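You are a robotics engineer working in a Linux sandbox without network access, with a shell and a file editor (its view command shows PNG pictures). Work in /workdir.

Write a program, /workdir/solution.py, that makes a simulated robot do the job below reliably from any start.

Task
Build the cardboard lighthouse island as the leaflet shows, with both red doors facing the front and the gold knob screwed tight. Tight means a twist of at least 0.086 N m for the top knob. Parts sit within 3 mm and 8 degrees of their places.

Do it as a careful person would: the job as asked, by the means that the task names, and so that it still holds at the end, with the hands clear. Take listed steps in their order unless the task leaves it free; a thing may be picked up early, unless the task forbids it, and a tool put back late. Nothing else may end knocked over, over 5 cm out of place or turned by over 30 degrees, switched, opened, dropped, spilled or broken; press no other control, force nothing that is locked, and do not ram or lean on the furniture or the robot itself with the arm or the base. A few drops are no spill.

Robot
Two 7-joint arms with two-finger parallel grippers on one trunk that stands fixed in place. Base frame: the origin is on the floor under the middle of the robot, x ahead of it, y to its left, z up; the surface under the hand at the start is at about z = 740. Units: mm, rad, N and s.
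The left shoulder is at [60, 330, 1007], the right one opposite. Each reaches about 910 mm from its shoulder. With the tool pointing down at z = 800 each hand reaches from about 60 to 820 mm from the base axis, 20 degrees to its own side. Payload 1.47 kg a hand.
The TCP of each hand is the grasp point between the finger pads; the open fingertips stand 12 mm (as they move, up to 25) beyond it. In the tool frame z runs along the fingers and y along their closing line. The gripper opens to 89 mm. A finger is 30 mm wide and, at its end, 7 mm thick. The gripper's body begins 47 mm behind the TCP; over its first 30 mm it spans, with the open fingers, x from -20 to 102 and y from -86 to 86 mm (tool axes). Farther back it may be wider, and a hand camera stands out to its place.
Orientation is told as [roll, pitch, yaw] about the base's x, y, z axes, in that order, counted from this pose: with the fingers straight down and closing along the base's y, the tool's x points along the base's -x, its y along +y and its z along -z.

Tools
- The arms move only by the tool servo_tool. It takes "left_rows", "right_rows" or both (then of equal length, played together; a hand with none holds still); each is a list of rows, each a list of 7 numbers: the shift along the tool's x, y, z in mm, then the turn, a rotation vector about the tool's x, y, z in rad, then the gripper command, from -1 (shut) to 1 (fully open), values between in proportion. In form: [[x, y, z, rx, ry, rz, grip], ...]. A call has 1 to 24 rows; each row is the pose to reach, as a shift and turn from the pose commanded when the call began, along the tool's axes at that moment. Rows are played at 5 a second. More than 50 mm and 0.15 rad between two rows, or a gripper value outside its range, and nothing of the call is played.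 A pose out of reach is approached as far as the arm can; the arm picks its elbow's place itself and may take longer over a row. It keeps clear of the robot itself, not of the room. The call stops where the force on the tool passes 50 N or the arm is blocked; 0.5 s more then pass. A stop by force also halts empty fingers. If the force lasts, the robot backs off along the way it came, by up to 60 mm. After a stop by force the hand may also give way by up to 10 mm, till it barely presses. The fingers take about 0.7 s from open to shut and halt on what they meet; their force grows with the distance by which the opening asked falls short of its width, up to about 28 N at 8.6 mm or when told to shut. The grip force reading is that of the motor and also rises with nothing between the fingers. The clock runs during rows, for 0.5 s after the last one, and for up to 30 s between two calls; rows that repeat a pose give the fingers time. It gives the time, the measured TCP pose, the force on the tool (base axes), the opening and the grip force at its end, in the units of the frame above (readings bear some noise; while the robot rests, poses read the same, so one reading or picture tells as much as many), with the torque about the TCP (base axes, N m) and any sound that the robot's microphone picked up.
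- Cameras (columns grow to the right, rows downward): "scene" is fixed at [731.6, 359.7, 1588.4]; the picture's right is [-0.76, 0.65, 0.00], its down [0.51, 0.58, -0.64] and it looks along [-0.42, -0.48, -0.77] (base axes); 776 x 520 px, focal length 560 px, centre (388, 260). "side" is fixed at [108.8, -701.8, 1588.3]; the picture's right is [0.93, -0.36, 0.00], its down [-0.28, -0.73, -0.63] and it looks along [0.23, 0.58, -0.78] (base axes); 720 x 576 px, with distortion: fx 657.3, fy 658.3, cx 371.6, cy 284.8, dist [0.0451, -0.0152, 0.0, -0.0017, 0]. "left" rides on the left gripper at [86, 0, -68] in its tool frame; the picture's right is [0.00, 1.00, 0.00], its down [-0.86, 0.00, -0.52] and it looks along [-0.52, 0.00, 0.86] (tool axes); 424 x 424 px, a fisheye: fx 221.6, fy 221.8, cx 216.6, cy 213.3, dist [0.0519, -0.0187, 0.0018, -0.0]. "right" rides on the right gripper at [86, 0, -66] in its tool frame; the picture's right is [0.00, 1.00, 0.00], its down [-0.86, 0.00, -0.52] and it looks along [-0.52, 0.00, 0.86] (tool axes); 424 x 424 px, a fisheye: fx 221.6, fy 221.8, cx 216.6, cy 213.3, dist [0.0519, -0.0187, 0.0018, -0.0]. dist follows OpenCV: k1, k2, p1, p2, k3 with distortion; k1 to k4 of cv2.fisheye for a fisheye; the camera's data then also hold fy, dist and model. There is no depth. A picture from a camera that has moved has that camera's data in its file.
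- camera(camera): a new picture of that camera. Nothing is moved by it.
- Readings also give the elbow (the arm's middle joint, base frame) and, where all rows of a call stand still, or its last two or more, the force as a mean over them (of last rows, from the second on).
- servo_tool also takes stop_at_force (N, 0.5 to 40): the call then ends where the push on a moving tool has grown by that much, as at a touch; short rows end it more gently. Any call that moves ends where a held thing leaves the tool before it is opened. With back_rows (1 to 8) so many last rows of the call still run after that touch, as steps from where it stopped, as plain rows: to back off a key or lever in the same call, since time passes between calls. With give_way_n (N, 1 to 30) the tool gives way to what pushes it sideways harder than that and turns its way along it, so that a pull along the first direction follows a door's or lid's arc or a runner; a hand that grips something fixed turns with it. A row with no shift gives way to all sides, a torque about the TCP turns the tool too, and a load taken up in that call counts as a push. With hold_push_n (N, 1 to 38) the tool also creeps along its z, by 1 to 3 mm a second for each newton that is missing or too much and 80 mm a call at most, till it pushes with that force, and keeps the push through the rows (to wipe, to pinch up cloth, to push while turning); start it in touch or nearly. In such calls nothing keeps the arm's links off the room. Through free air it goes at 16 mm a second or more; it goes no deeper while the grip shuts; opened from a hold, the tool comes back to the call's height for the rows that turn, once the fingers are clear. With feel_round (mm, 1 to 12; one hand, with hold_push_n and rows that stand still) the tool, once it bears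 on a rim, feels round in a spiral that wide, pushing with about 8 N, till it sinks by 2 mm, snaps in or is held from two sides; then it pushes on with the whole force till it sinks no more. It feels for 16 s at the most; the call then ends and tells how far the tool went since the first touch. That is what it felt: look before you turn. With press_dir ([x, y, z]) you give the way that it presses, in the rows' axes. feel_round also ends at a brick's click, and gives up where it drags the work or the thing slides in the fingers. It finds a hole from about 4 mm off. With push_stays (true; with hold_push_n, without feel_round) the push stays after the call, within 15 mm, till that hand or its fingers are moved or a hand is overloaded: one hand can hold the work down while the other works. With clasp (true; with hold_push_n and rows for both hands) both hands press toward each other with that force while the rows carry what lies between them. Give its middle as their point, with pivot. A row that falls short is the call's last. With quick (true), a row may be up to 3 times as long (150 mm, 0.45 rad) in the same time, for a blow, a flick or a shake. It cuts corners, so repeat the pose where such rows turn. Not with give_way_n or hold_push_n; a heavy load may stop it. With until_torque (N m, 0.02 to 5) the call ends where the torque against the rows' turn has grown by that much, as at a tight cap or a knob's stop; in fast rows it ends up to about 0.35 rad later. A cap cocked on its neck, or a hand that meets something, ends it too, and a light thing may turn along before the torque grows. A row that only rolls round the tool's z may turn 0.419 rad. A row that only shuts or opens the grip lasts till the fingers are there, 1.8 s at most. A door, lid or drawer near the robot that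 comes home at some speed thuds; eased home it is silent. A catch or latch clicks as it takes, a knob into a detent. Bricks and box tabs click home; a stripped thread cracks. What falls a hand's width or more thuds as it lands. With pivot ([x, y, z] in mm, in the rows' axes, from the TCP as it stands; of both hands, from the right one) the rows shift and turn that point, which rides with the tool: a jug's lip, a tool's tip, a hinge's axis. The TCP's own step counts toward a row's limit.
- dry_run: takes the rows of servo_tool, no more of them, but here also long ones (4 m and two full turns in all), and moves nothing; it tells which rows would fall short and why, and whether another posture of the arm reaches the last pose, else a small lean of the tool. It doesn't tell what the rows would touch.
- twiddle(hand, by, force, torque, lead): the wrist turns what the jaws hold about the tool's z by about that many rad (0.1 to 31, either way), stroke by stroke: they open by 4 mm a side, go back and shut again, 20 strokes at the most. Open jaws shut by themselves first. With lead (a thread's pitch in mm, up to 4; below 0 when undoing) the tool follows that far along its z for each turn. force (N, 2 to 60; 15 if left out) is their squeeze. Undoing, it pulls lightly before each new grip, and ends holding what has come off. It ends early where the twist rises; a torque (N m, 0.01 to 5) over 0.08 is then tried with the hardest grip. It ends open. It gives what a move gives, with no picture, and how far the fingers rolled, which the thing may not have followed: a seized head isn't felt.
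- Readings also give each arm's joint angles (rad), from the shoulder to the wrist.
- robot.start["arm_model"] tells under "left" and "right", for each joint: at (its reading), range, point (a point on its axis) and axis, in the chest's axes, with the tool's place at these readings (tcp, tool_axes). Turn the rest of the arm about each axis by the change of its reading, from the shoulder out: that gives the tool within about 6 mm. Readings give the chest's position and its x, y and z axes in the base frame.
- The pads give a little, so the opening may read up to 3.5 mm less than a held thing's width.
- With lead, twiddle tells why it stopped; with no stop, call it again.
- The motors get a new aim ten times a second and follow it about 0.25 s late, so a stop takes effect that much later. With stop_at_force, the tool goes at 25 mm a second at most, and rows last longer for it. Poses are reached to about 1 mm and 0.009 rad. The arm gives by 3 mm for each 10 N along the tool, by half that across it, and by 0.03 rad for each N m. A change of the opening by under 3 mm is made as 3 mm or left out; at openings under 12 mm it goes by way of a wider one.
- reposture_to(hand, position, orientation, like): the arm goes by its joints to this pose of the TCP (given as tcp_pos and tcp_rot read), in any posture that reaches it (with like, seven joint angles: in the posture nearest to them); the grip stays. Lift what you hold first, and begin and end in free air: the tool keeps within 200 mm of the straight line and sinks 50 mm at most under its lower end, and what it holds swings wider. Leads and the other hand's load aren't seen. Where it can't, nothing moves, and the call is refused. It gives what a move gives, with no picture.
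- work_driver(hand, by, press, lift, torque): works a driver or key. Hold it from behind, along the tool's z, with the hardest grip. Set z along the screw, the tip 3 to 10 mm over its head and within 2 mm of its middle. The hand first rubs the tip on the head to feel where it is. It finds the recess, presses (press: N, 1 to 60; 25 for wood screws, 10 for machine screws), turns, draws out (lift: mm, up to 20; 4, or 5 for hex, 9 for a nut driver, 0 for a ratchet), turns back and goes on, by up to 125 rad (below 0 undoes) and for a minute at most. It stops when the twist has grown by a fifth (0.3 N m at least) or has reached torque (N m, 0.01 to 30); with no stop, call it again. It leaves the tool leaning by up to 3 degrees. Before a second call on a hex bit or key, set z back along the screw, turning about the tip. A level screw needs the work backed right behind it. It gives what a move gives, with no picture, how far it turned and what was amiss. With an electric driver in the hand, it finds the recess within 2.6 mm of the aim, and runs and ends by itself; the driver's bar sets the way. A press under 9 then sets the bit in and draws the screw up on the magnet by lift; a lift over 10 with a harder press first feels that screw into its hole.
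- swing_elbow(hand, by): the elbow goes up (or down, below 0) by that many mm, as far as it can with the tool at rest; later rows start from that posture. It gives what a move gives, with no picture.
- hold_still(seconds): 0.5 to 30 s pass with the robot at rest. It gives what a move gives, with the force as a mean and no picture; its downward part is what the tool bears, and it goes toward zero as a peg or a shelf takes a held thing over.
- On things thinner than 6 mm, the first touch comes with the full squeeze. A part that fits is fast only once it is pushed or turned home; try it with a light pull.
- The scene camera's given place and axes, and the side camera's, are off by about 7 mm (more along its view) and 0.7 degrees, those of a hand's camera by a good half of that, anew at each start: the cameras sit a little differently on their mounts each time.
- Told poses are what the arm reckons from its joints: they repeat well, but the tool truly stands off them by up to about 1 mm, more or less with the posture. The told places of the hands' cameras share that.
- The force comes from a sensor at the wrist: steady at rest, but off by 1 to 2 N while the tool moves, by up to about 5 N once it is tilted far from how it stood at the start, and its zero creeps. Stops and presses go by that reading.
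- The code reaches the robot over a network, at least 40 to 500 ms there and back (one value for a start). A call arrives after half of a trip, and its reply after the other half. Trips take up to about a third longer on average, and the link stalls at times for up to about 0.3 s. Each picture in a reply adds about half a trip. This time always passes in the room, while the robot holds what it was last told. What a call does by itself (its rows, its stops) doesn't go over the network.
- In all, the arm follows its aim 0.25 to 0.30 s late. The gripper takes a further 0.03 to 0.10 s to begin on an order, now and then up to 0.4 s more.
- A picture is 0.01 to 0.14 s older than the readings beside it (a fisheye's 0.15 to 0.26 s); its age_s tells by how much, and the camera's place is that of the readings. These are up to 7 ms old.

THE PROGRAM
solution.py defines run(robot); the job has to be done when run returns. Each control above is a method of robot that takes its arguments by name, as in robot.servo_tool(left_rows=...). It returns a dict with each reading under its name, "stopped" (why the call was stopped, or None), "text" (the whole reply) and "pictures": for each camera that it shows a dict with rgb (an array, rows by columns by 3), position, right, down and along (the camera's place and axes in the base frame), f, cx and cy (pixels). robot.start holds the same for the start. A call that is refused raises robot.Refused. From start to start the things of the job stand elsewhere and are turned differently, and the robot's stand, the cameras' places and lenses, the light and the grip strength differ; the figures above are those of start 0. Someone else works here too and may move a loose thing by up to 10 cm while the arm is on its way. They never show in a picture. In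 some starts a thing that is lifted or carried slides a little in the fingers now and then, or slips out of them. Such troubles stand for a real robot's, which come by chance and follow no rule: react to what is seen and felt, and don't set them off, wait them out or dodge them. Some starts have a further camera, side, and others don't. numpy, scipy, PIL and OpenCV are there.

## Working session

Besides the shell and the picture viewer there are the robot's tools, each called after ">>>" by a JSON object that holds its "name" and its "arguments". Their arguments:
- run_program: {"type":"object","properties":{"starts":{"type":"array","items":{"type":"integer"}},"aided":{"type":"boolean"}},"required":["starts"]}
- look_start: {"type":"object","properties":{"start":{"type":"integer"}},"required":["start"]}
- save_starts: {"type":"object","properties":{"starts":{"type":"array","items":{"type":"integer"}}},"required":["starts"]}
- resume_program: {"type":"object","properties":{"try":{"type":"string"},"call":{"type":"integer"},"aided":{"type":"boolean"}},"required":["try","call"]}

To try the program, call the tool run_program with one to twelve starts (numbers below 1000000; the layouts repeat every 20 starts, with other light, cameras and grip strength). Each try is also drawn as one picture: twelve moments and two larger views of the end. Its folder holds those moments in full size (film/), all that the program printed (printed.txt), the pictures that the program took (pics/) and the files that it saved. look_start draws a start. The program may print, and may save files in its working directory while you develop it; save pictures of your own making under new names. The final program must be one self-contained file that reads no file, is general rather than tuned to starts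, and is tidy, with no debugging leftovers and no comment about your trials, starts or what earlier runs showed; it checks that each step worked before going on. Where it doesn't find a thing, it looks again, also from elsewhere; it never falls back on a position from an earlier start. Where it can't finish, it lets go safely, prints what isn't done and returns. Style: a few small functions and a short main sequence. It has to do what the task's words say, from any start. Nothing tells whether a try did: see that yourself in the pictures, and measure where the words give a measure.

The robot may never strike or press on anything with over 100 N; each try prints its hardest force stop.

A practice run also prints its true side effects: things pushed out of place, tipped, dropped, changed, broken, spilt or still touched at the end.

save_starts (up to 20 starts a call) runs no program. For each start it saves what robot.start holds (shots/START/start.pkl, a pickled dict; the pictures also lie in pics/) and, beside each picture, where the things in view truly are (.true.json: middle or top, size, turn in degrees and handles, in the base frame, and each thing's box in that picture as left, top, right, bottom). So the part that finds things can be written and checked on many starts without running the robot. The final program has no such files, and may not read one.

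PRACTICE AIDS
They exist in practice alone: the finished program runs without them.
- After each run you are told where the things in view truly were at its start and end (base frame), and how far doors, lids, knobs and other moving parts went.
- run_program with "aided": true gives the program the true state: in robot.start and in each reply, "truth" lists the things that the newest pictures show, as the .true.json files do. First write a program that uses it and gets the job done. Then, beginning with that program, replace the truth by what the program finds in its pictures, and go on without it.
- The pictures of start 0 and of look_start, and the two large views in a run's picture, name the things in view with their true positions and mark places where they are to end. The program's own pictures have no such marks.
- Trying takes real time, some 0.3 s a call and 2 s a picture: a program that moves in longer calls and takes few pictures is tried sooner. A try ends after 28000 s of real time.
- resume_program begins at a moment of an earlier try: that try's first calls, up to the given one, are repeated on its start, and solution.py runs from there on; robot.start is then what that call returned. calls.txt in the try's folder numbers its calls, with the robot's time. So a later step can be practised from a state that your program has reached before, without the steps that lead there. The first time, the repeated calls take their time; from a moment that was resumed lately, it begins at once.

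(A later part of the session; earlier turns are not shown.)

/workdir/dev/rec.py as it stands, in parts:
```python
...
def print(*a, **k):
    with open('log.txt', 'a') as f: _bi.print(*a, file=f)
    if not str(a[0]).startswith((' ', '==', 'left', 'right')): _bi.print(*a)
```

```bash
cd /workdir/dev; cat t58.py; cat rec.py; ls -la ../runs/*/rec.pkl 2>/dev/null | tail -30; cat ../runs/043_start244/states.txt; cat src/20_kit.py
```

```text
from dv import *
import os,io,contextlib,re
def light_records(run):
    f=open(f'/workdir/runs/{run}/rec.pkl','rb'); i=0
    while True:
        try: r=pickle.load(f)
        except EOFError: return
        if isinstance(r[2],str): continue
        yield i,r; i+=1
for run in sys.argv[1:]:
    st=dict(map(int,l.split()) for l in open(f'/workdir/runs/{run}/states.txt'))
    if 2 not in st: continue
    tabs={k:state(f'{run}/state_{k}.pkl')[0] for k in (4,3,2)}
    op={'left':OPEN,'right':OPEN}; out={4:[],3:[]}
    for i,(k,kw,rep) in light_records(run):
        if k!='camera':
            if 'left_grip_width' in rep: op={n:rep[n+'_grip_width'] for n in op}
            continue
        for s in 4,3:
            if st[s]<i<=st[s-1]:
                t=tabs[s]; h=t.hands[kw['camera']=='right']; p=rep['pictures'][h.name]
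                v=View(p,camera_frame(p)@inv(h.told_mount),h.mount,op[h.name],h.tan); step=t.steps[0]
                seat=t.board@step.place; part=PARTS[step.name]
                if norm((v.tool-seat)[:2,3])>40 or v.tool[2,3]-seat[2,3]>200 or op[h.name]<35 and abs(op[h.name]-31)<2: continue
                try:
                    with contextlib.redirect_stdout(io.StringIO()): seat=t.see_board(v,seat[:3,3],[(part,seat)])@step.place
                except Trouble: continue
                pose,sup=fit_pose([v],part,seat,[0.7,0.7,3,.05,.05,.05],(6,4,3,2,1.5),t.screens,seat)
                out[s].append(f'{i}:s{sup.mean():.2f}/c{colour_match([v],part,pose):.2f}/n{len(sup)}')
    for s in 4,3: print(run,s,' '.join(out[s]),flush=True)


# ---- dev recorder
import pickle as _pk, time as _tm, traceback as _tb
np.set_printoptions(precision=2, suppress=True, linewidth=170)
class _Rec:
    def __init__(s, r):
        s._r = r; s.start = r.start; s.Refused = r.Refused; s.n = 0; s.f = open('rec.pkl', 'wb'); _pk.dump(('start', {}, r.start), s.f)
    def __getattr__(s, k):
        def call(**kw):
            try: rep = getattr(s._r, k)(**kw)
            except s.Refused as e:
                _pk.dump((k, kw, 'REFUSED ' + str(e)), s.f); s.f.flush(); raise
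            s.n += 1; _pk.dump((k, kw, rep), s.f); s.f.flush(); return rep
        return call
_run = run
def run(robot):
    _run(_Rec(robot))
import types as _ty, sys as _sy
_m = _ty.ModuleType('sol'); _m.__dict__.update(globals()); _sy.modules['sol'] = _m
Step.__new__.__defaults__ = (0, 0)
for _c in (Table, Hand, Thing, Part, Shape, Solid, Plan, View, Step): _c.__module__ = 'sol'
def load_state(robot, path):
    n, table, more = _pk.load(open('/workdir/runs/' + path, 'rb')); robot.n = n
    for h in table.hands: h.robot = robot
    for t in table.loose + [m for m in more if isinstance(m, Thing)]: t.part = PARTS[t.name]
    table.steps = leaflet_steps()[-len(table.steps):]; table.done = leaflet_steps()[:-len(table.steps)]
    return (table, *more)
def save_state(table, tag, *more):
    robot = table.hands[0].robot
    for h in table.hands: h.robot = None
    open('states.txt', 'a').write(f'{tag} {robot.n}\n')
    _pk.dump((robot.n, table, more), open(f'state_{tag}.pkl', 'wb'))
    for h in table.hands: h.robot = robot
import builtins as _bi
def print(*a, **k):
    with open('log.txt', 'a') as f: _bi.print(*a, file=f)
    if not str(a[0]).startswith((' ', '==', 'left', 'right')): _bi.print(*a)
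-rw-r--r-- 1 agent agent 12229838 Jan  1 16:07 ../runs/011_start1/rec.pkl
-rw-r--r-- 1 agent agent 12249984 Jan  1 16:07 ../runs/011_start11/rec.pkl
-rw-r--r-- 1 agent agent 12229356 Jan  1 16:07 ../runs/011_start3/rec.pkl
-rw-r--r-- 1 agent agent 12229705 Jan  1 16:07 ../runs/011_start4/rec.pkl
-rw-r--r-- 1 agent agent 12239640 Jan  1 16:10 ../runs/012_start11/rec.pkl
-rw-r--r-- 1 agent agent 12239808 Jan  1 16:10 ../runs/012_start14/rec.pkl
-rw-r--r-- 1 agent agent 12239905 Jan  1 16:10 ../runs/012_start19/rec.pkl
-rw-r--r-- 1 agent agent 12241712 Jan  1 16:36 ../runs/013_start0/rec.pkl
-rw-r--r-- 1 agent agent 40262512 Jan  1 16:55 ../runs/014_start0/rec.pkl
-rw-r--r-- 1 agent agent  1175174 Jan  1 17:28 ../runs/015_start0/rec.pkl
-rw-r--r-- 1 agent agent  4357052 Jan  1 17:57 ../runs/016_start0/rec.pkl
-rw-r--r-- 1 agent agent  2711228 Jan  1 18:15 ../runs/017_start0/rec.pkl
-rw-r--r-- 1 agent agent  4337590 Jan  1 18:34 ../runs/018_start0/rec.pkl
-rw-r--r-- 1 agent agent 12241602 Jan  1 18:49 ../runs/019_start0/rec.pkl
-rw-r--r-- 1 agent agent 12241110 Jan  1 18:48 ../runs/019_start10/rec.pkl
-rw-r--r-- 1 agent agent 12243257 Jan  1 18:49 ../runs/019_start11/rec.pkl
-rw-r--r-- 1 agent agent 12241337 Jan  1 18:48 ../runs/019_start12/rec.pkl
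-rw-r--r-- 1 agent agent 12241197 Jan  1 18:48 ../runs/019_start3/rec.pkl
-rw-r--r-- 1 agent agent 12241286 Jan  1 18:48 ../runs/019_start5/rec.pkl
-rw-r--r-- 1 agent agent 17043572 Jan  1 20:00 ../runs/021_start3/rec.pkl
-rw-r--r-- 1 agent agent 10432948 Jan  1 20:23 ../runs/022_start3/rec.pkl
-rw-r--r-- 1 agent agent  4928710 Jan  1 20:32 ../runs/023_start3/rec.pkl
-rw-r--r-- 1 agent agent 33531406 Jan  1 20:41 ../runs/024_start24/rec.pkl
-rw-r--r-- 1 agent agent 29900666 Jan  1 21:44 ../runs/025_start55/rec.pkl
-rw-r--r-- 1 agent agent  3688357 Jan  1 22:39 ../runs/026_start0/rec.pkl
-rw-r--r-- 1 agent agent 36313063 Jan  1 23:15 ../runs/027_start64/rec.pkl
-rw-r--r-- 1 agent agent 12278387 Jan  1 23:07 ../runs/027_start78/rec.pkl
-rw-r--r-- 1 agent agent 13751510 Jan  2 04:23 ../runs/030_start98/rec.pkl
-rw-r--r-- 1 agent agent 17590385 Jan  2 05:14 ../runs/031_start97/rec.pkl
-rw-r--r-- 1 agent agent 17034736 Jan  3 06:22 ../runs/038_start113/rec.pkl
20 62
19 82
18 702
17 727
16 743
15 766
14 785
13 805
12 829
11 848
10 865
9 1120
8 1142
7 1158
6 1184
5 1211
4 1509
3 1533
2 1554
1 1570


# ---------------------------------------------------------------- the kit
# A part's frame lies in the middle of its underside, z up, a door facing -x.
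# The board's frame lies on the mat under the middle of the sea, x away from the front.

ROUND = 24


class Part(Shape):
    """A loose part. Its shape is the same after each of so many turns about z and, if it is plain, upside down.

    grips are (bottom, top, yaw, width), a door is (distance from the axis, half its width), a stem a solid."""

    def __init__(self, colour, solids, holes, grips, turns=ROUND, door=None, stem=None):
        super().__init__(solids + ([stem] if stem else []), holes)
        self.colour, self.grips, self.turns, self.door, self.stem = colour, grips, turns, door, stem
        self.coloured, self.middle = solids, np.mean([s.middle for s in solids[:2]], 0)
        self.height, self.body = self.corners[:, 2].max(), np.vstack([s.corners for s in solids])
        self.plain, self.flip = len(solids) == 1 and not stem, up(self.height) @ DOWN

    def sides(self):
        """The outward normals of the different sides on which the part can lie when it has fallen."""
        hull, centre = Solid(self.corners), self.points.mean(0)
        feet = centre - hull.planes[:, :3] * (hull.planes @ np.append(centre, 1))[:, None]
        standing = (abs(hull.planes[:, 2]) > 0.99) & (self.plain | (hull.planes[:, 2] < 0))
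        sides = hull.planes[(hull.depth(feet) > -0.1) & ~standing, :3]
        azimuths = np.arctan2(sides[:, 1], sides[:, 0]) / DEG % (360 / self.turns)
        return sides[np.unique(np.c_[sides[:, 2] * 5, azimuths / 30].round(), axis=0, return_index=True)[1]]


def peg(diameter, bottom, top, at):
    tip = [(diameter * np.cos(a), top + diameter / 2 * (np.sin(a) - 1)) for a in (0, 0.6, 1.2)]
    return turned([(diameter, bottom)] + tip, at)


def tiers(steps, bottom=0):
    """Discs on top of each other from (diameter, top) pairs."""
    bottoms = [bottom] + [top for _, top in steps]
    return [disc(diameter, z, top) for (diameter, top), z in zip(steps, bottoms)]


def bored(colour, steps, bore=10.6):
    return Part(colour, tiers(steps), [(0, 0, steps[-1][1], bore)], [(0, steps[0][1], 0, steps[0][0])])


SEA, ISLAND, ROD_TOP, STUD_TOP, PEG_TOP = 20, 32, 194.5, 207, 84
ROD, BUOY_PEG, MOORING, PLOT = (30, 62), (-66, 95), (-58, -78), (52, -36)
COTTAGE_PEGS, BOAT_PEGS = [(52, -21), (52, -51)], [(-58, -62), (-58, -94)]
TREE_HOLES = [(-26, 18), (-6, -36)]
SHORE = [(84, 70), (58, 108), (10, 112), (-22, 92), (-44, 50), (-50, 12), (-36, -30), (-12, -66), (28, -92),
         (66, -88), (84, -60)]
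MAT_GUESS, TABLE, HOLDER_BOTTOM, HOLDER_TOP = 749, -9, 6, 22

MAT = Shape([box((-205, 355), (-360, 360), (TABLE, 0))])
BASE = Shape([box((-89.6, 89.6), (-124.5, 124.5), (3.3, SEA)), prism(SHORE, SEA, ISLAND),
              turned([(10, ISLAND), (10, 192), (6.5, ROD_TOP)], ROD), peg(6, ROD_TOP, STUD_TOP, ROD),
              peg(5.8, SEA, 47.5, BUOY_PEG)]
             + [peg(6, ISLAND, PEG_TOP, at) for at in COTTAGE_PEGS] + [peg(4.6, SEA, 32, at) for at in BOAT_PEGS],
             [(*at, ISLAND, 6.3) for at in TREE_HOLES])
HOLDER = Shape([box((90, 130), (-335, -175), (0, HOLDER_TOP))])
LEAFLET = Shape([Solid([(x, y, z) for y in (-210, 210) for x, z in ((152, 0), (305, 265), (325, 0))])])
CLUTTER = Shape(LEAFLET.solids + [box((-2000, -215), (-2000, 2000), (-50, TABLE))])

HULL = [(x * i, y * j) for x, y in ((0, 30), (9, 22), (13, 10)) for i in (1, -1) for j in (1, -1)]
FLAG = [(x, y, z) for x in (-1.7, 1.7) for y, z in ((-2, 24), (-32, 24), (-7, 68.5), (-2, 68.5))]
MAST = turned([(2, 0), (4.9, 1.3), (5.9, 3), (5.9, 69), (4.9, 70.7), (2, 72)])
ROOF = [box((-x, x), (-27, 27), zs) for x, zs in ((21, (0, 8)), (15, (8, 12)), (9, (12, 16)))]
PARTS = {
    'tower foot': Part('grey', [disc(58, 0, 20)], [(0, 0, 20, 10.6)],
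                       [(0, 20, yaw, 58) for yaw in range(0, 360, 15)], door=(29, 6)),
    'large white drum': bored('pale', [(53, 16)]),
    'large red drum': bored('red', [(49, 16)]),
    'middle white drum': bored('pale', [(45, 16)]),
    'middle red drum': bored('red', [(41, 16)]),
    'small white drum': bored('pale', [(37, 16)]),
    'small red drum': bored('red', [(33, 16)]),
    'gallery disc': bored('black', [(52, 12)]),
    'lantern drum': bored('yellow', [(30, 20)]),
    'tower roof': bored('red', [(42, 8), (32, 12), (22, 16)]),
    'gold knob': Part('gold', [disc(15.8, 0, 11.5), turned([(21, 11.5), (24.5, 13.7), (24.5, 22.8), (21.6, 25.5),
                                                            (12, 27.4)])], [], [(13, 23, 0, 24.5), (0, 8, 0, 15.8)]),
    'buoy': bored('yellow', [(24, 12), (16, 20)], 6.6),
    'boat': Part('orange', [prism(HULL, 0, 16)], [(0, y, 16, 5.8) for y in (-16, 0, 16)], [(0, 16, 90, 26)], 2),
    'cottage': Part('pale', [box((-17, 17), (-24, 24), (0, 24))], [(0, y, 24, 6.6) for y in (-15, 15)],
                    [(0, 24, 0, 48), (0, 24, 90, 34), (0, 24, 180, 48), (0, 24, 270, 34)], 2, door=(17, 5)),
    'sail': Part('cream', [Solid(FLAG)], [], [(50, 72, 90, 6), (50, 72, 270, 6)], 1, stem=MAST),
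    'cottage roof': Part('orange', ROOF, [(0, y, 16, 6.6) for y in (-15, 15)], [(0, 16, 0, 54), (0, 8, 90, 42)], 2),
    'fir tree': Part('fir', tiers([(32, 32), (25, 40), (18, 48), (10, 56)], 20), [], [(20, 32, 0, 32)],
                     stem=disc(5.9, 0, 20)),
    'chimney pot': bored('black', [(15, 16)], 6.6),
}


# Heights above its place: over stroke a part is clear of its peg or hole, at meets a near miss stops it,
# under caught it is surely on, and at rests it can go no lower.
Step = collections.namedtuple('Step', 'name place stroke meets caught rests')


def leaflet_steps():
    def step(name, at, z, entry, narrows=0.4, rests=0):
        meets = entry - z - narrows
        caught = 4 if PARTS[name].stem else max(meets - 4.5, (meets + rests) / 2)
        return Step(name, frame((*at, z)), entry - z, meets, caught, rests)

    steps, z = [], ISLAND
    for name in list(PARTS)[:10]:
        steps.append(step(name, ROD, z, STUD_TOP, narrows=STUD_TOP - ROD_TOP + 0.8))
        z += PARTS[name].height
    steps += [step('gold knob', ROD, z, STUD_TOP, rests=5.7), step('buoy', BUOY_PEG, SEA, 47.5),
              step('boat', MOORING, SEA, 32), step('cottage', PLOT, ISLAND, PEG_TOP),
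              step('sail', MOORING, SEA, SEA + 16), step('cottage roof', PLOT, ISLAND + 24, PEG_TOP)]
    steps += [step('fir tree', at, SEA, ISLAND) for at in TREE_HOLES]
    return steps + [step('chimney pot', at, ISLAND + 40, PEG_TOP) for at in COTTAGE_PEGS]


# ---------------------------------------------------------------- the hand (tool frame)

OPEN = 88.9


def fingertip(opening):
    """How far the fingertips stand beyond the TCP."""
    return np.interp(opening, [0, 22, 45, 67, OPEN], [24.4, 25.2, 23.8, 19.6, 12])


@functools.lru_cache(None)
def fingers(opening):
    gap, tip = opening / 2, fingertip(opening)
    knuckle = 54 + 0.42 * opening, -34 - 0.3 * opening
    link = [(gap, tip - 42), (gap + 14, tip - 40), knuckle, (knuckle[0], knuckle[1] - 14), (30, -70), (gap / 2, -47)]
    return [solid for s in (1, -1) for solid in (
        box((-15, 15), (s * gap, s * (gap + 7.8)), (tip - 12, tip)),
        box((-15, 15), (s * gap, s * (gap + 13.5)), (tip - 43, tip - 10)),
        Solid([(x, s * y, z) for x in (-14, 14) for y, z in link]))]


PALM = Solid([(x, y, z) for y in (-54, 54) for x, z in ((-24, -47), (32, -47), (38, -160), (-38, -160))])
CAMERA = Solid([(x, y, z) for y in (-17, 17) for x, z in ((70, -76), (99, -64), (112, -88), (35, -132), (32, -112))])
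BEHIND_PALM = [box((-57, -30), (-19, 19), (-123, -80)), disc(100, -290, -150), CAMERA]
BODY_POINTS = np.vstack([solid.surface(9) for solid in [PALM] + BEHIND_PALM]
                        + [grid((-24, 33), (-32, 33), -47, 4).reshape(-1, 3)])


@functools.lru_cache(None)
def hand_points(*openings):
    """Points all over the hand with its fingers at each of the openings."""
    return np.vstack([BODY_POINTS] + [solid.surface(6) for opening in openings for solid in fingers(opening)])
```

```bash
cd /workdir/dev; cat src/70_table.py; cat build.py; grep -h "seated" ../runs/041_start*/log.txt | wc -l
```

```text
# ---------------------------------------------------------------- what is on the table

ALOFT, EVERYWHERE = 300, ((-212, 280), (-500, 500))
COLUMN = Shape([disc(150, 700, 1100)])
COLOURS = sorted({part.colour for part in PARTS.values()} - {'cream'})
SEARCHES = (12, COLOURS, 0.45), (38, ['fir'], 0.45), (12, ['cream'], 0.15), (38, ['cream'], 0.15)


def retried(action, tries):
    for number in range(tries - 1):
        try:
            return action(number)
        except Trouble as trouble:
            print(f'Trying again: {trouble}.')
    return action(tries - 1)


class Table:
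    """What is known of the base, the built and the loose parts, and the ways of the hands among them.

    site is the board's pose at the beginning; the base may slide away from it, the things round it stay."""

    def __init__(self, robot):
        self.hands = [Hand(robot, 'left'), Hand(robot, 'right')]
        self.steps, self.done, self.model = leaflet_steps(), [], BASE
        self.site, self.board, self.loose = None, None, []

    def tick_off(self):
        step = self.steps.pop(0)
        self.done.append(step)
        self.model = self.model.joined(PARTS[step.name], step.place)

    def take_back(self, name):
        """Makes a step that was done the next one again."""
        again = next(step for step in self.done if step.name == name)
        others = [step for step in self.done if step is not again]
        self.steps, self.done, self.model = others + [again] + self.steps, [], BASE
        for _ in others:
            self.tick_off()
        return again

    def spot_of(self, step):
        return apply(self.board, step.place[:3, 3])

    @property
    def screens(self):
        return [(self.model, self.board), (HOLDER, self.site), (LEAFLET, self.site)]

    def floor(self, points, wider=0):
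        """The height of the table, mat, holder, sea or island under the points."""
        levels = [(solid, self.site) for solid in MAT.solids + HOLDER.solids]
        levels += [(solid, self.board) for solid in BASE.solids[:2]]
        return np.max([solid.top(pose, points, wider) for solid, pose in levels], 0).clip(self.site[2, 3] + TABLE)

    def room(self, without=None):
        loose = [(thing.part, thing.pose) for thing in self.loose if thing is not without]
        columns = [(COLUMN, frame(hand.shoulder * (1, 1, 0))) for hand in self.hands]
        return Room(self.site, [(MAT, self.site)] + self.screens + loose + columns)

    def free_spot(self, room, hand):
        """The place on the mat with most room round it, on a hand's side."""
        places = apply(self.site, grid((-125, 60), (-300, 301), 0, 25).reshape(-1, 3))
        return min(places, key=lambda place: room.crowding(place) + 0.003 * norm(place - hand.rest[:3, 3]))

    @property
    def carrier(self):
        return next((hand for hand in self.hands if hand.load), None)

    def other(self, hand):
        return self.hands[hand is self.hands[0]]

    def nearer_hand(self, point):
        return min(self.hands, key=lambda hand: norm(hand.shoulder - point))

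    def way(self, hand, goal):
        """Poses that take a hand and its load over all that is in the way to a goal."""
        room, points, poses = self.room(), hand.points, [hand.pose] + hand.path(hand.pose, goal, 35)
        floor = self.site[2, 3] + 40
        heights = [pose[2, 3] + max(room.rise(hand, pose, points)[-1] + 10, floor - apply(pose, points)[:, 2].min(), 0)
                   for pose in poses]
        heights = ndimage.maximum_filter1d(heights, 3)
        heights = np.minimum(np.maximum.accumulate(heights), np.maximum.accumulate(heights[::-1])[::-1])
        return [hand.within_reach(up(z - pose[2, 3]) @ pose) for pose, z in zip(poses, heights)] + [goal]

    def aloft(self, hand, tool):
        """The pose, raised till the hand and its load are well above everything."""
        return hand.within_reach(up(max(self.site[2, 3] + ALOFT - apply(tool, hand.points)[:, 2].min(), 0)) @ tool)

    def reach(self, hand, goal):
        """Takes a hand to a goal: low for a load or a short way, else high up and by the joints."""
        start = hand.pose
        if hand.load or norm((goal - start)[:3, 3]) < 120 and not hand.twisted:
            if hand.go(*self.way(hand, goal)) or hand.reply['stopped']:
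                return hand.arrive(goal)
            print('      short', hand.name, hand.joints)  #LOG
            hand.go(*self.way(hand, start))
        hand.move(*self.way(hand, self.aloft(hand, hand.pose)))
        hand.reposture(self.aloft(hand, goal))
        if not hand.is_at(goal):
            hand.move(*self.way(hand, goal))

    def park(self, hand):
        if not hand.is_at(hand.rest):
            self.reach(hand, hand.rest)

    def travel(self, hand, goal):
        self.park(self.other(hand))
        hand.goal = goal
        self.reach(hand, goal)

    def look_from(self, hand, tool):
        self.travel(hand, hand.within_reach(tool))
        return hand.look()

    def peek(self, hand, point, yaw, height=60):
        """Looks down at a point from as near as is clear, with the camera on the side that the yaw gives."""
        wound = np.clip(hand.wound(tool_at(point, yaw)), 30 * DEG, 330 * DEG)
        tool = hand.within_reach(hand.upright_at(point + (0, 0, height), wound))
        rise = self.room().rise(hand, tool, hand_points(round(hand.asked)))[-1]
        return self.look_from(hand, up(max(rise + 15, 0)) @ tool)

    def see_board(self, view, near, screens=()):
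        """The board's pose as this view shows it, exact near a given point; follows the base if it has slid."""
        for doubt, reaches in (1, (4, 3, 2, 1.5, 1.5)), (6, (16, 12, 8, 6, 4, 3, 2, 1.5, 1.5)):
            sigma = [1.5 * doubt, 1.5 * doubt, 1, 0.003, 0.003, 0.006 * doubt]
            board, support = fit_pose([view], self.model, self.board, sigma, reaches, screens, frame(near))
            shift = apply(board @ inv(self.board), near) - near
            print(f'      board {support.mean():.2f} n {len(support)}', shift, turn_of(board @ inv(self.board)) * 1000)  #LOG
            if support.mean() > 0.5:
                turn = spin(yaw_of(board @ inv(self.board)))
                self.board = frame(near + shift * (1, 1, 0)) @ turn @ frame(-near) @ self.board
                return up(shift[2]) @ self.board
        raise BaseMoved('the base is no longer where it was')

    def find_base(self):
        """Looks for the base from high up."""
        for x, y in itertools.product((400, 520), (-100, 100, -300, 300)):
            hand = self.nearer_hand(np.array([x, y, 1000]))
            self.other(hand).reposture(self.other(hand).rest)
            hand.reposture(hand.within_reach(hand.upright_at((x, y, 1090), np.pi / 4)))
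            view = hand.look()
            board = spot_base(view)
            if board is not None:
                return fit_pose([view], self.model, board, [8, 8, 0, 0, 0, 0.03], (8, 6, 4, 3, 2))[0]
        raise Trouble('the base is nowhere to be seen')

    def clashes(self, thing, others):
        """Whether a thing would be where one of the others is, or within the model, the holder or the leaflet."""
        points = apply(thing.pose, np.vstack([thing.part.body, thing.part.middle]))
        depths = [solid.depth(apply(inv(pose), points)).max() for shape, pose in self.screens for solid in shape.solids]
        return max(depths) > 3.5 or any(other.covers(thing.middle, 3) for other in others)

    def lacking(self, things):
        """The names of the parts that are still to be set and not among the things."""
        wanted = collections.Counter(step.name for step in self.steps)
        return list(wanted - collections.Counter(thing.name for thing in things))

    def fits_in(self, views, xs, ys, seen, elsewhere):
        """Fits of the parts that aren't seen to the patches of their colours within an area of the site."""
        built = [(PARTS[step.name], self.board @ step.place) for step in self.done]
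        backdrops, lost, fits = [(CLUTTER, self.site)] + built, self.lacking(seen + elsewhere), []
        for height, colours, quorum in SEARCHES:
            missing = [name for name in self.lacking(seen) if PARTS[name].height >= height]
            colours = [colour for colour in colours if any(PARTS[name].colour == colour for name in missing)]
            known = seen + elsewhere + [thing for thing in fits if thing.match > SURE_MATCH]
            plane = apply(self.site, grid(xs, ys, 0, 3))
            plane[..., 2] = self.floor(plane) + height
            for colour, spot in spots(views, self.screens, backdrops, self.site[2, 3] + TABLE, plane, colours, quorum):
                if not any(thing.covers(spot) for thing in known):
                    names = [name for name in missing if PARTS[name].colour == colour]
                    fits += identify(views, self.screens, self.floor, spot, names, lost)
        return fits

    def notice(self, views, xs, ys):
        """Brings the loose parts up to date within an area of the site."""
        screens, seen, elsewhere, fits = self.screens, [], [], []
        for thing in self.loose:
            x, y, _ = apply(inv(self.site), thing.middle)
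            near = best_views(views, apply(thing.pose, thing.part.body), screens)
            if near and xs[0] < x < xs[1] and ys[0] < y < ys[1]:
                height, tilt = (1.5, 0.06) if thing.tilted else (0.5, 0.02) if thing.part.stem else (0.02, 0.002)
                height, tilt = (0, 0) if thing.lies else (height, tilt)
                again = refit(thing, near, screens, [2, 2, height, tilt, tilt, 0.05], (4, 3, 2, 1.5), least_colour=0.3)
                print(f'      again {thing.name} {thing.match:.2f}>{again.match:.2f}', again.middle - thing.middle)  #LOG
                (seen if again.match > max(0.7 * thing.match, FAIR_MATCH) else fits).append(again)
            else:
                elsewhere.append(thing)
        lost = self.lacking(seen + elsewhere)
        fits += self.fits_in(views, xs, ys, seen, elsewhere)
        for thing in sorted(fits, key=lambda thing: -thing.evidence * (1 + (thing.name in lost))):
            likely = thing.match > (LEAST_MATCH if thing.name in lost else SURE_MATCH)
            if likely and thing.name in self.lacking(seen) and not self.clashes(thing, seen + elsewhere):
                seen.append(thing)
                if thing.part.door:
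                    showing = [view for view in views if colour_match([view], thing.part, thing.pose) > 0.3]
                    turned = door_pose(thing, showing, screens)
                    thing.pose = thing.pose if turned is None else turned
                print(f'      new {thing.name} {thing.match:.2f}', thing.middle, round(tilt_of(thing.pose) / DEG))  #LOG
        self.loose = seen + elsewhere

    def around(self, point, radius):
        """The area of the site round a point."""
        return [np.clip(np.clip(at, *ends) + (-radius, radius), *ends)
                for at, ends in zip(apply(inv(self.site), point), EVERYWHERE)]

    def forget(self, thing):
        self.loose = [other for other in self.loose if other is not thing]

    def begin(self):
        """Finds the board, fits the cameras' mounts to it and lists the loose parts."""
        start = [View(hand.robot.start['pictures'][hand.name], hand.pose, hand.mount, OPEN) for hand in self.hands]
        boards = [pose for pose in map(spot_base, start) if pose is not None]
        for hand in self.hands:
            hand.go(hand.within_reach(up(max(1080 - hand.pose[2, 3], 0)) @ hand.pose))
            hand.reposture(hand.rest)
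        self.site = self.board = boards[0] if boards else self.find_base()
        surveys = [retried(functools.partial(self.survey, hand), 3) for hand in self.hands[::-1]]
        board = np.mean([board for board, _ in surveys], 0)
        self.site = self.board = frame(board[:3, 3], (0, 0, yaw_of(board)))
        for board, views in surveys:
            for view in views:
                view.camera = self.site @ inv(board) @ view.camera
        self.notice(surveys[0][1] + surveys[1][1], *EVERYWHERE)

    def survey(self, hand, attempt):
        if attempt:
            self.park(hand)
            self.site = self.board = self.find_base()
        return hand.calibrate(hand.viewpoints(self.board, attempt), self.travel)

    def look_around(self, point):
        hand = self.nearer_hand(point)
        views = [self.peek(hand, point, hand.yaw_for(point, wound * DEG), 170) for wound in (70, 180, 290)]
        self.notice(views, *self.around(point, 170))

    def look_everywhere(self, round_number):
        views = []
        for hand in self.hands:
            hand.asked = OPEN
            views += [self.look_from(hand, tool) for tool in hand.viewpoints(self.board, round_number)]
        self.notice(views, *EVERYWHERE)

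    def find(self, name, attempt):
        """A loose part; of two alike the one nearer to the base, which may be in the other's way."""
        if all(thing.name != name for thing in self.loose):
            self.look_everywhere(attempt + 1)
        known = [thing for thing in self.loose if thing.name == name]
        if not known:
            raise Trouble(f'the {name} is nowhere to be seen')
        return min(known, key=lambda thing: norm(thing.middle - self.board[:3, 3]))

    def confirm(self, thing, views):
        """The thing as close views show it; if it is gone, the surroundings are searched."""
        self.notice(views, *self.around(thing.middle, 90))
        for other in self.loose:
            if other.name == thing.name and norm(other.middle - thing.middle) < 8:
                return other
        raise Moved(f'the {thing.name} is no longer where it was', thing.middle)
#!/usr/bin/env python3
# build.py [extra.py ...] : dev build (with recorder and LOG lines); build.py final : clean build
import glob,sys,re,os
os.chdir('/workdir/dev')
src=''.join(open(f).read() for f in sorted(glob.glob('src/*.py')))
open('sol.py','w').write(src)
if sys.argv[1:]==['final']:
    src=''.join(l for l in src.splitlines(True) if not l.rstrip().endswith('#LOG')).replace('#FINAL ','')
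else:
    src+=''.join('\n\n'+open(f).read() for f in sys.argv[1:])+open('rec.py').read()
open('../solution.py','w').write(src); compile(src,'solution.py','exec'); print(len(src.splitlines()),'lines')
329
```

```bash
cd /workdir/dev; sed -n 80,118p ../runs/043_start244/calls.txt | cut -c1-140; cat > t61.py <<'E'
import glob,re,collections,numpy as np
first=collections.defaultdict(list)
for f in sorted(glob.glob('/workdir/runs/03[5-8]_*/log.txt')+glob.glob('/workdir/runs/04[01]_*/log.txt')+glob.glob('/workdir/runs/043_*/log.txt')):
    name=None; seq=[]
    def flush():
        if name and seq: first[name].append((f.split('/')[3],seq))
    for l in open(f):
        if l.startswith('=='):
            flush(); name=' '.join(l.split()[1:-2]); seq=[]; done=False
        elif l.startswith('Trouble') and seq: done=True
        elif 'seated' in l and not done: seq.append(float(l.split()[1]))
    flush()
for n,v in first.items():
    print(n,len(v),'first',np.percentile([s[0] for _,s in v],[0,5,25,50]).round(2),[(r[-7:].replace('start',''),s[:4]) for r,s in v if s[0]<0.45 and n not in('fir tree',)])
E
python3 t61.py; ls ../runs | grep 043_; ls ../shots | head -30; cat dv.py
```

```text
80 209.7 s reposture_to
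81 212.7 s servo_tool
82 213.1 s camera
83 219.8 s servo_tool
84 223.8 s reposture_to
85 227.0 s servo_tool
86 227.4 s camera
87 232.7 s servo_tool
88 234.8 s servo_tool
89 236.6 s servo_tool
90 238.4 s servo_tool
91 242.0 s servo_tool
92 242.4 s camera
93 244.2 s servo_tool
94 248.4 s servo_tool
95 250.6 s servo_tool
96 252.4 s servo_tool
97 254.7 s servo_tool
98 257.6 s servo_tool
99 259.2 s servo_tool
100 261.0 s servo_tool
101 261.4 s camera
102 266.3 s servo_tool
103 266.7 s camera
104 272.7 s servo_tool
105 275.2 s servo_tool
106 275.6 s camera
107 281.3 s servo_tool
108 283.0 s servo_tool
109 283.4 s camera
110 286.1 s servo_tool
111 289.5 s reposture_to
112 291.3 s servo_tool
113 294.7 s reposture_to
114 297.1 s servo_tool
115 297.6 s camera
116 302.2 s servo_tool
117 302.6 s camera
118 307.1 s servo_tool
tower foot 36 first [0.   0.   0.74 0.8 ] [('tart138', [0.0, 0.82, 0.65]), ('tart129', [0.0, 0.78, 0.72]), ('tart138', [0.0, 0.81, 0.68]), ('tart251', [0.0, 0.76, 0.64]), ('tart255', [0.0])]
large white drum 36 first [0.2  0.23 0.73 0.76] [('tart127', [0.2, 0.72]), ('tart219', [0.23, 0.72]), ('tart244', [0.28, 0.0, 0.4, 0.0]), ('tart249', [0.22, 0.78])]
large red drum 36 first [0.   0.59 0.63 0.66] [('tart127', [0.0, 0.68])]
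middle white drum 36 first [0.   0.34 0.71 0.74] [('tart122', [0.0, 0.68]), ('tart213', [0.0, 0.78])]
middle red drum 36 first [0.   0.   0.64 0.65] [('tart127', [0.0, 0.57]), ('tart214', [0.0, 0.7]), ('tart241', [0.0, 0.64])]
small white drum 36 first [0.   0.61 0.65 0.68] [('tart204', [0.0, 0.77])]
small red drum 36 first [0.54 0.57 0.62 0.64] []
gallery disc 36 first [0.   0.   0.67 0.69] [('tart226', [0.0, 0.65]), ('tart243', [0.0, 0.65]), ('tart251', [0.0, 0.69])]
lantern drum 36 first [0.   0.39 0.62 0.66] [('tart216', [0.0, 0.78]), ('tart218', [0.0, 0.7])]
tower roof 36 first [0.   0.   0.53 0.56] [('tart113', [0.0, 0.58]), ('tart124', [0.0, 0.58]), ('tart221', [0.44, 0.49]), ('tart241', [0.37, 0.51]), ('tart249', [0.0, 0.5])]
gold knob 36 first [0.06 0.07 0.09 0.68] [('tart127', [0.07, 0.77]), ('tart138', [0.07, 0.66]), ('tart204', [0.09, 0.05, 0.08, 0.06]), ('tart240', [0.08]), ('tart241', [0.07]), ('tart243', [0.08]), ('tart244', [0.08]), ('tart246', [0.06]), ('tart249', [0.07, 0.69]), ('tart251', [0.07]), ('tart255', [0.09])]
buoy 36 first [0.   0.   0.61 0.65] [('tart129', [0.0]), ('tart124', [0.0, 0.64]), ('tart243', [0.0, 0.62])]
boat 36 first [0.   0.   0.66 0.7 ] [('tart124', [0.0, 0.76]), ('tart138', [0.0, 0.57]), ('tart240', [0.0])]
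cottage 36 first [0.   0.   0.66 0.74] [('tart122', [0.0, 0.73, 0.34]), ('tart122', [0.0, 0.65, 0.3]), ('tart138', [0.07, 0.84, 0.72]), ('tart204', [0.0, 0.78, 0.51]), ('tart244', [0.22, 0.49, 0.26]), ('tart246', [0.02])]
sail 36 first [0.   0.   0.09 0.5 ] [('tart113', [0.0, 0.57]), ('tart124', [0.26, 0.07, 0.05, 0.0]), ('tart136', [0.2, 0.56]), ('tart113', [0.0, 0.57]), ('tart122', [0.12, 0.6]), ('tart138', [0.0, 0.61]), ('tart204', [0.0, 0.57]), ('tart212', [0.39, 0.59]), ('tart213', [0.41, 0.75]), ('tart214', [0.0, 0.54]), ('tart215', [0.4, 0.58]), ('tart231', [0.0, 0.61]), ('tart240', [0.0, 0.46]), ('tart241', [0.0, 0.6]), ('tart244', [0.0, 0.49]), ('tart246', [0.25, 0.65]), ('tart255', [0.22, 0.76])]
cottage roof 33 first [0.   0.   0.5  0.58] [('tart136', [0.0]), ('tart122', [0.0]), ('tart138', [0.0, 0.52]), ('tart214', [0.0, 0.62]), ('tart219', [0.0, 0.61]), ('tart226', [0.0, 0.52]), ('tart244', [0.03])]
fir tree 66 first [0.   0.01 0.1  0.39] []
chimney pot 64 first [0.   0.   0.56 0.61] [('tart136', [0.0, 0.57]), ('tart138', [0.0, 0.63]), ('tart120', [0.0, 0.75]), ('tart217', [0.0]), ('tart241', [0.0, 0.47]), ('tart241', [0.0])]
043_start240
043_start241
043_start243
043_start244
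043_start246
043_start249
043_start251
043_start255
0
1
10
11
113
12
120
122
124
127
129
13
136
138
14
15
16
17
18
19
2
20
21
214
216
22
221
226
23
24
# dev helpers
import sys,pickle,json,glob,time; sys.path.insert(0,'/workdir/dev')
from sol import *
np.set_printoptions(precision=2,suppress=True,linewidth=190)
Step.__new__.__defaults__ = (0, 0)
def truth(s):
    out={}
    for f in glob.glob(f'/workdir/shots/{s%20}/pics/*.true.json'):
        for t in json.load(open(f))['things']: out[(t['name'],tuple(t['centre']))]=t
    return list(out.values())
SURV={0:'010',10:'010',12:'010',1:'011',3:'011',4:'011',11:'012',14:'012',19:'012'}
def survey(s):
    import os
    c=f'/tmp/surv{s}.pkl'
    if not os.path.exists(c):
        d=pickle.load(open(f'/workdir/runs/{SURV[s]}_start{s}/survey.pkl','rb')); o=[]
        for n,(board,l) in d.items():
            mount=l[0][2]
            if SURV[s]=='010': mount=up(board[2,3]-749)@mount; board=up(749-board[2,3])@board
            views=[View(p,t,mount,OPEN) for p,t,_ in l]
            pl=lambda x:[inv(v.tool@mount@frame(x[:3],x[3:6]))@board@frame(x[6:9],x[9:]) for v in views]
            x,sup=fit([(v,BASE,()) for v in views],pl,[3,3,3,.01,.01,.01,3,3,.1 if SURV[s]=='010' else 3,.001,.001,.02],(4,3,2,1.5,1.5))
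            mount=mount@frame(x[:3],x[3:6]); board=board@frame(x[6:9],x[9:]); print(s,n,board[:3,3],turn_of(board)*1000,round(sup.mean(),2))
            o+=[(p,t,mount) for p,t,_ in l]
        pickle.dump((board,o),open(c,'wb'))
    board,o=pickle.load(open(c,'rb'))
    return board,[View(p,t,m,OPEN) for p,t,m in o]
def records(run):
    f=open(f'/workdir/runs/{run}/rec.pkl','rb'); o=[]
    while True:
        try: o.append(pickle.load(f))
        except EOFError: return o
def overlay(view,items,z=3,centre=None,size=120):
    im=cv2.resize(view.rgb.clip(0,255).astype(np.uint8)[:,:,::-1],None,fx=z,fy=z,interpolation=cv2.INTER_CUBIC)
    for sh,T in items:
        pts,_=sh.outline(apply(inv(T),view.camera[:3,3]),max(1.2,norm(T[:3,3]-view.camera[:3,3])/90))
        for u in (view.pixels(apply(T,pts))+.5)*z-.5: cv2.circle(im,tuple(np.round(u).astype(int)),1 if z>3 else 0,(255,0,255),-1)
    if centre is not None:
        c=np.clip(view.pixels(np.array([centre]))[0].astype(int),size//2,424-size//2)*z; h=size*z//2; im=im[c[1]-h:c[1]+h,c[0]-h:c[0]+h]
    return im
def sheet(f,ims,n):
    ims=list(ims)
    while len(ims)%n: ims.append(ims[0]*0)
    cv2.imwrite(f,np.vstack([np.hstack(ims[i:i+n]) for i in range(0,len(ims),n)]))
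def state(path):
    n,t,more=pickle.load(open('/workdir/runs/'+path,'rb'))
    for x in t.loose+[m for m in more if isinstance(m,Thing)]: x.part=PARTS[x.name]
    t.steps=leaflet_steps()[-len(t.steps):]; t.done=leaflet_steps()[:-len(t.steps)]
    for h in t.hands: h.shunned=[]
    return (t,*more)
def run_views(run,table,off=0):
    """(call, hand, View) of each picture of a run"""
    R=[r for r in records(run) if not isinstance(r[2],str)]; op={'left':OPEN,'right':OPEN}; out=[]
    for i,(k,kw,rep) in enumerate(R):
        if k=='camera':
            if kw['camera'] not in op: continue
            h=table.hands[kw['camera']=='right']; p=rep['pictures'][h.name]
            out.append((i+off,h.name,View(p,camera_frame(p)@inv(h.told_mount),h.mount,op[h.name],getattr(h,"tan",None))))
        elif 'left_grip_width' in rep: op={n:rep[n+'_grip_width'] for n in op}
    return out
def with_tan(run,t,off=0):
    V=run_views(run,t,off)
    for h in t.hands:
        if getattr(h,'tan',None) is None: h.tan=np.median(np.vstack([v.mat_tones(t.site) for v in [v for i,m,v in V if m==h.name][:8]]),0)
        for i,m,v in V:
            if m==h.name: v.tan=h.tan
    return V
def calls(run): return {int(l.split()[0]):int(l.split()[1]) for l in open(f'/workdir/runs/{run}/states.txt')}
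def last_state(run):
    c=calls(run); k=min(c); t,=state(f'{run}/state_{k}.pkl'); return t,c[k]
def drop_calls(run):
    R=[r for r in records(run) if not isinstance(r[2],str)]; last={}; out=[]
    for i,(k,kw,rep) in enumerate(R):
        if k=='servo_tool':
            h='left' if 'left_rows' in kw else 'right'; rows=kw[h+'_rows']
            if (len(rows)>2 and rows[-1][-1]>last.get(h,9)+0.19 and rows[-1][-1]<last.get(h,9)+0.21 and R[i-1][2].get(h+'_gripper_force',0)>5) or 'left the tool' in rep['text']: out.append(i)
            last[h]=rows[-1][-1]
    return out
def at_step(run,k,keep):
    t,=state(f'{run}/state_20.pkl'); A=leaflet_steps()
    for s in A[:k]: t.model=t.model.joined(PARTS[s.name],s.place)
    t.steps=A[k:]; t.done=A[:k]; names=[s.name for s in t.steps]; t.loose=[x for x in t.loose if x.name in names and (x.name!=A[k].name or keep(x))]
    for h in t.hands: h.goal=None
    return t,[x for x in t.loose if x.name==A[k].name][0]
```

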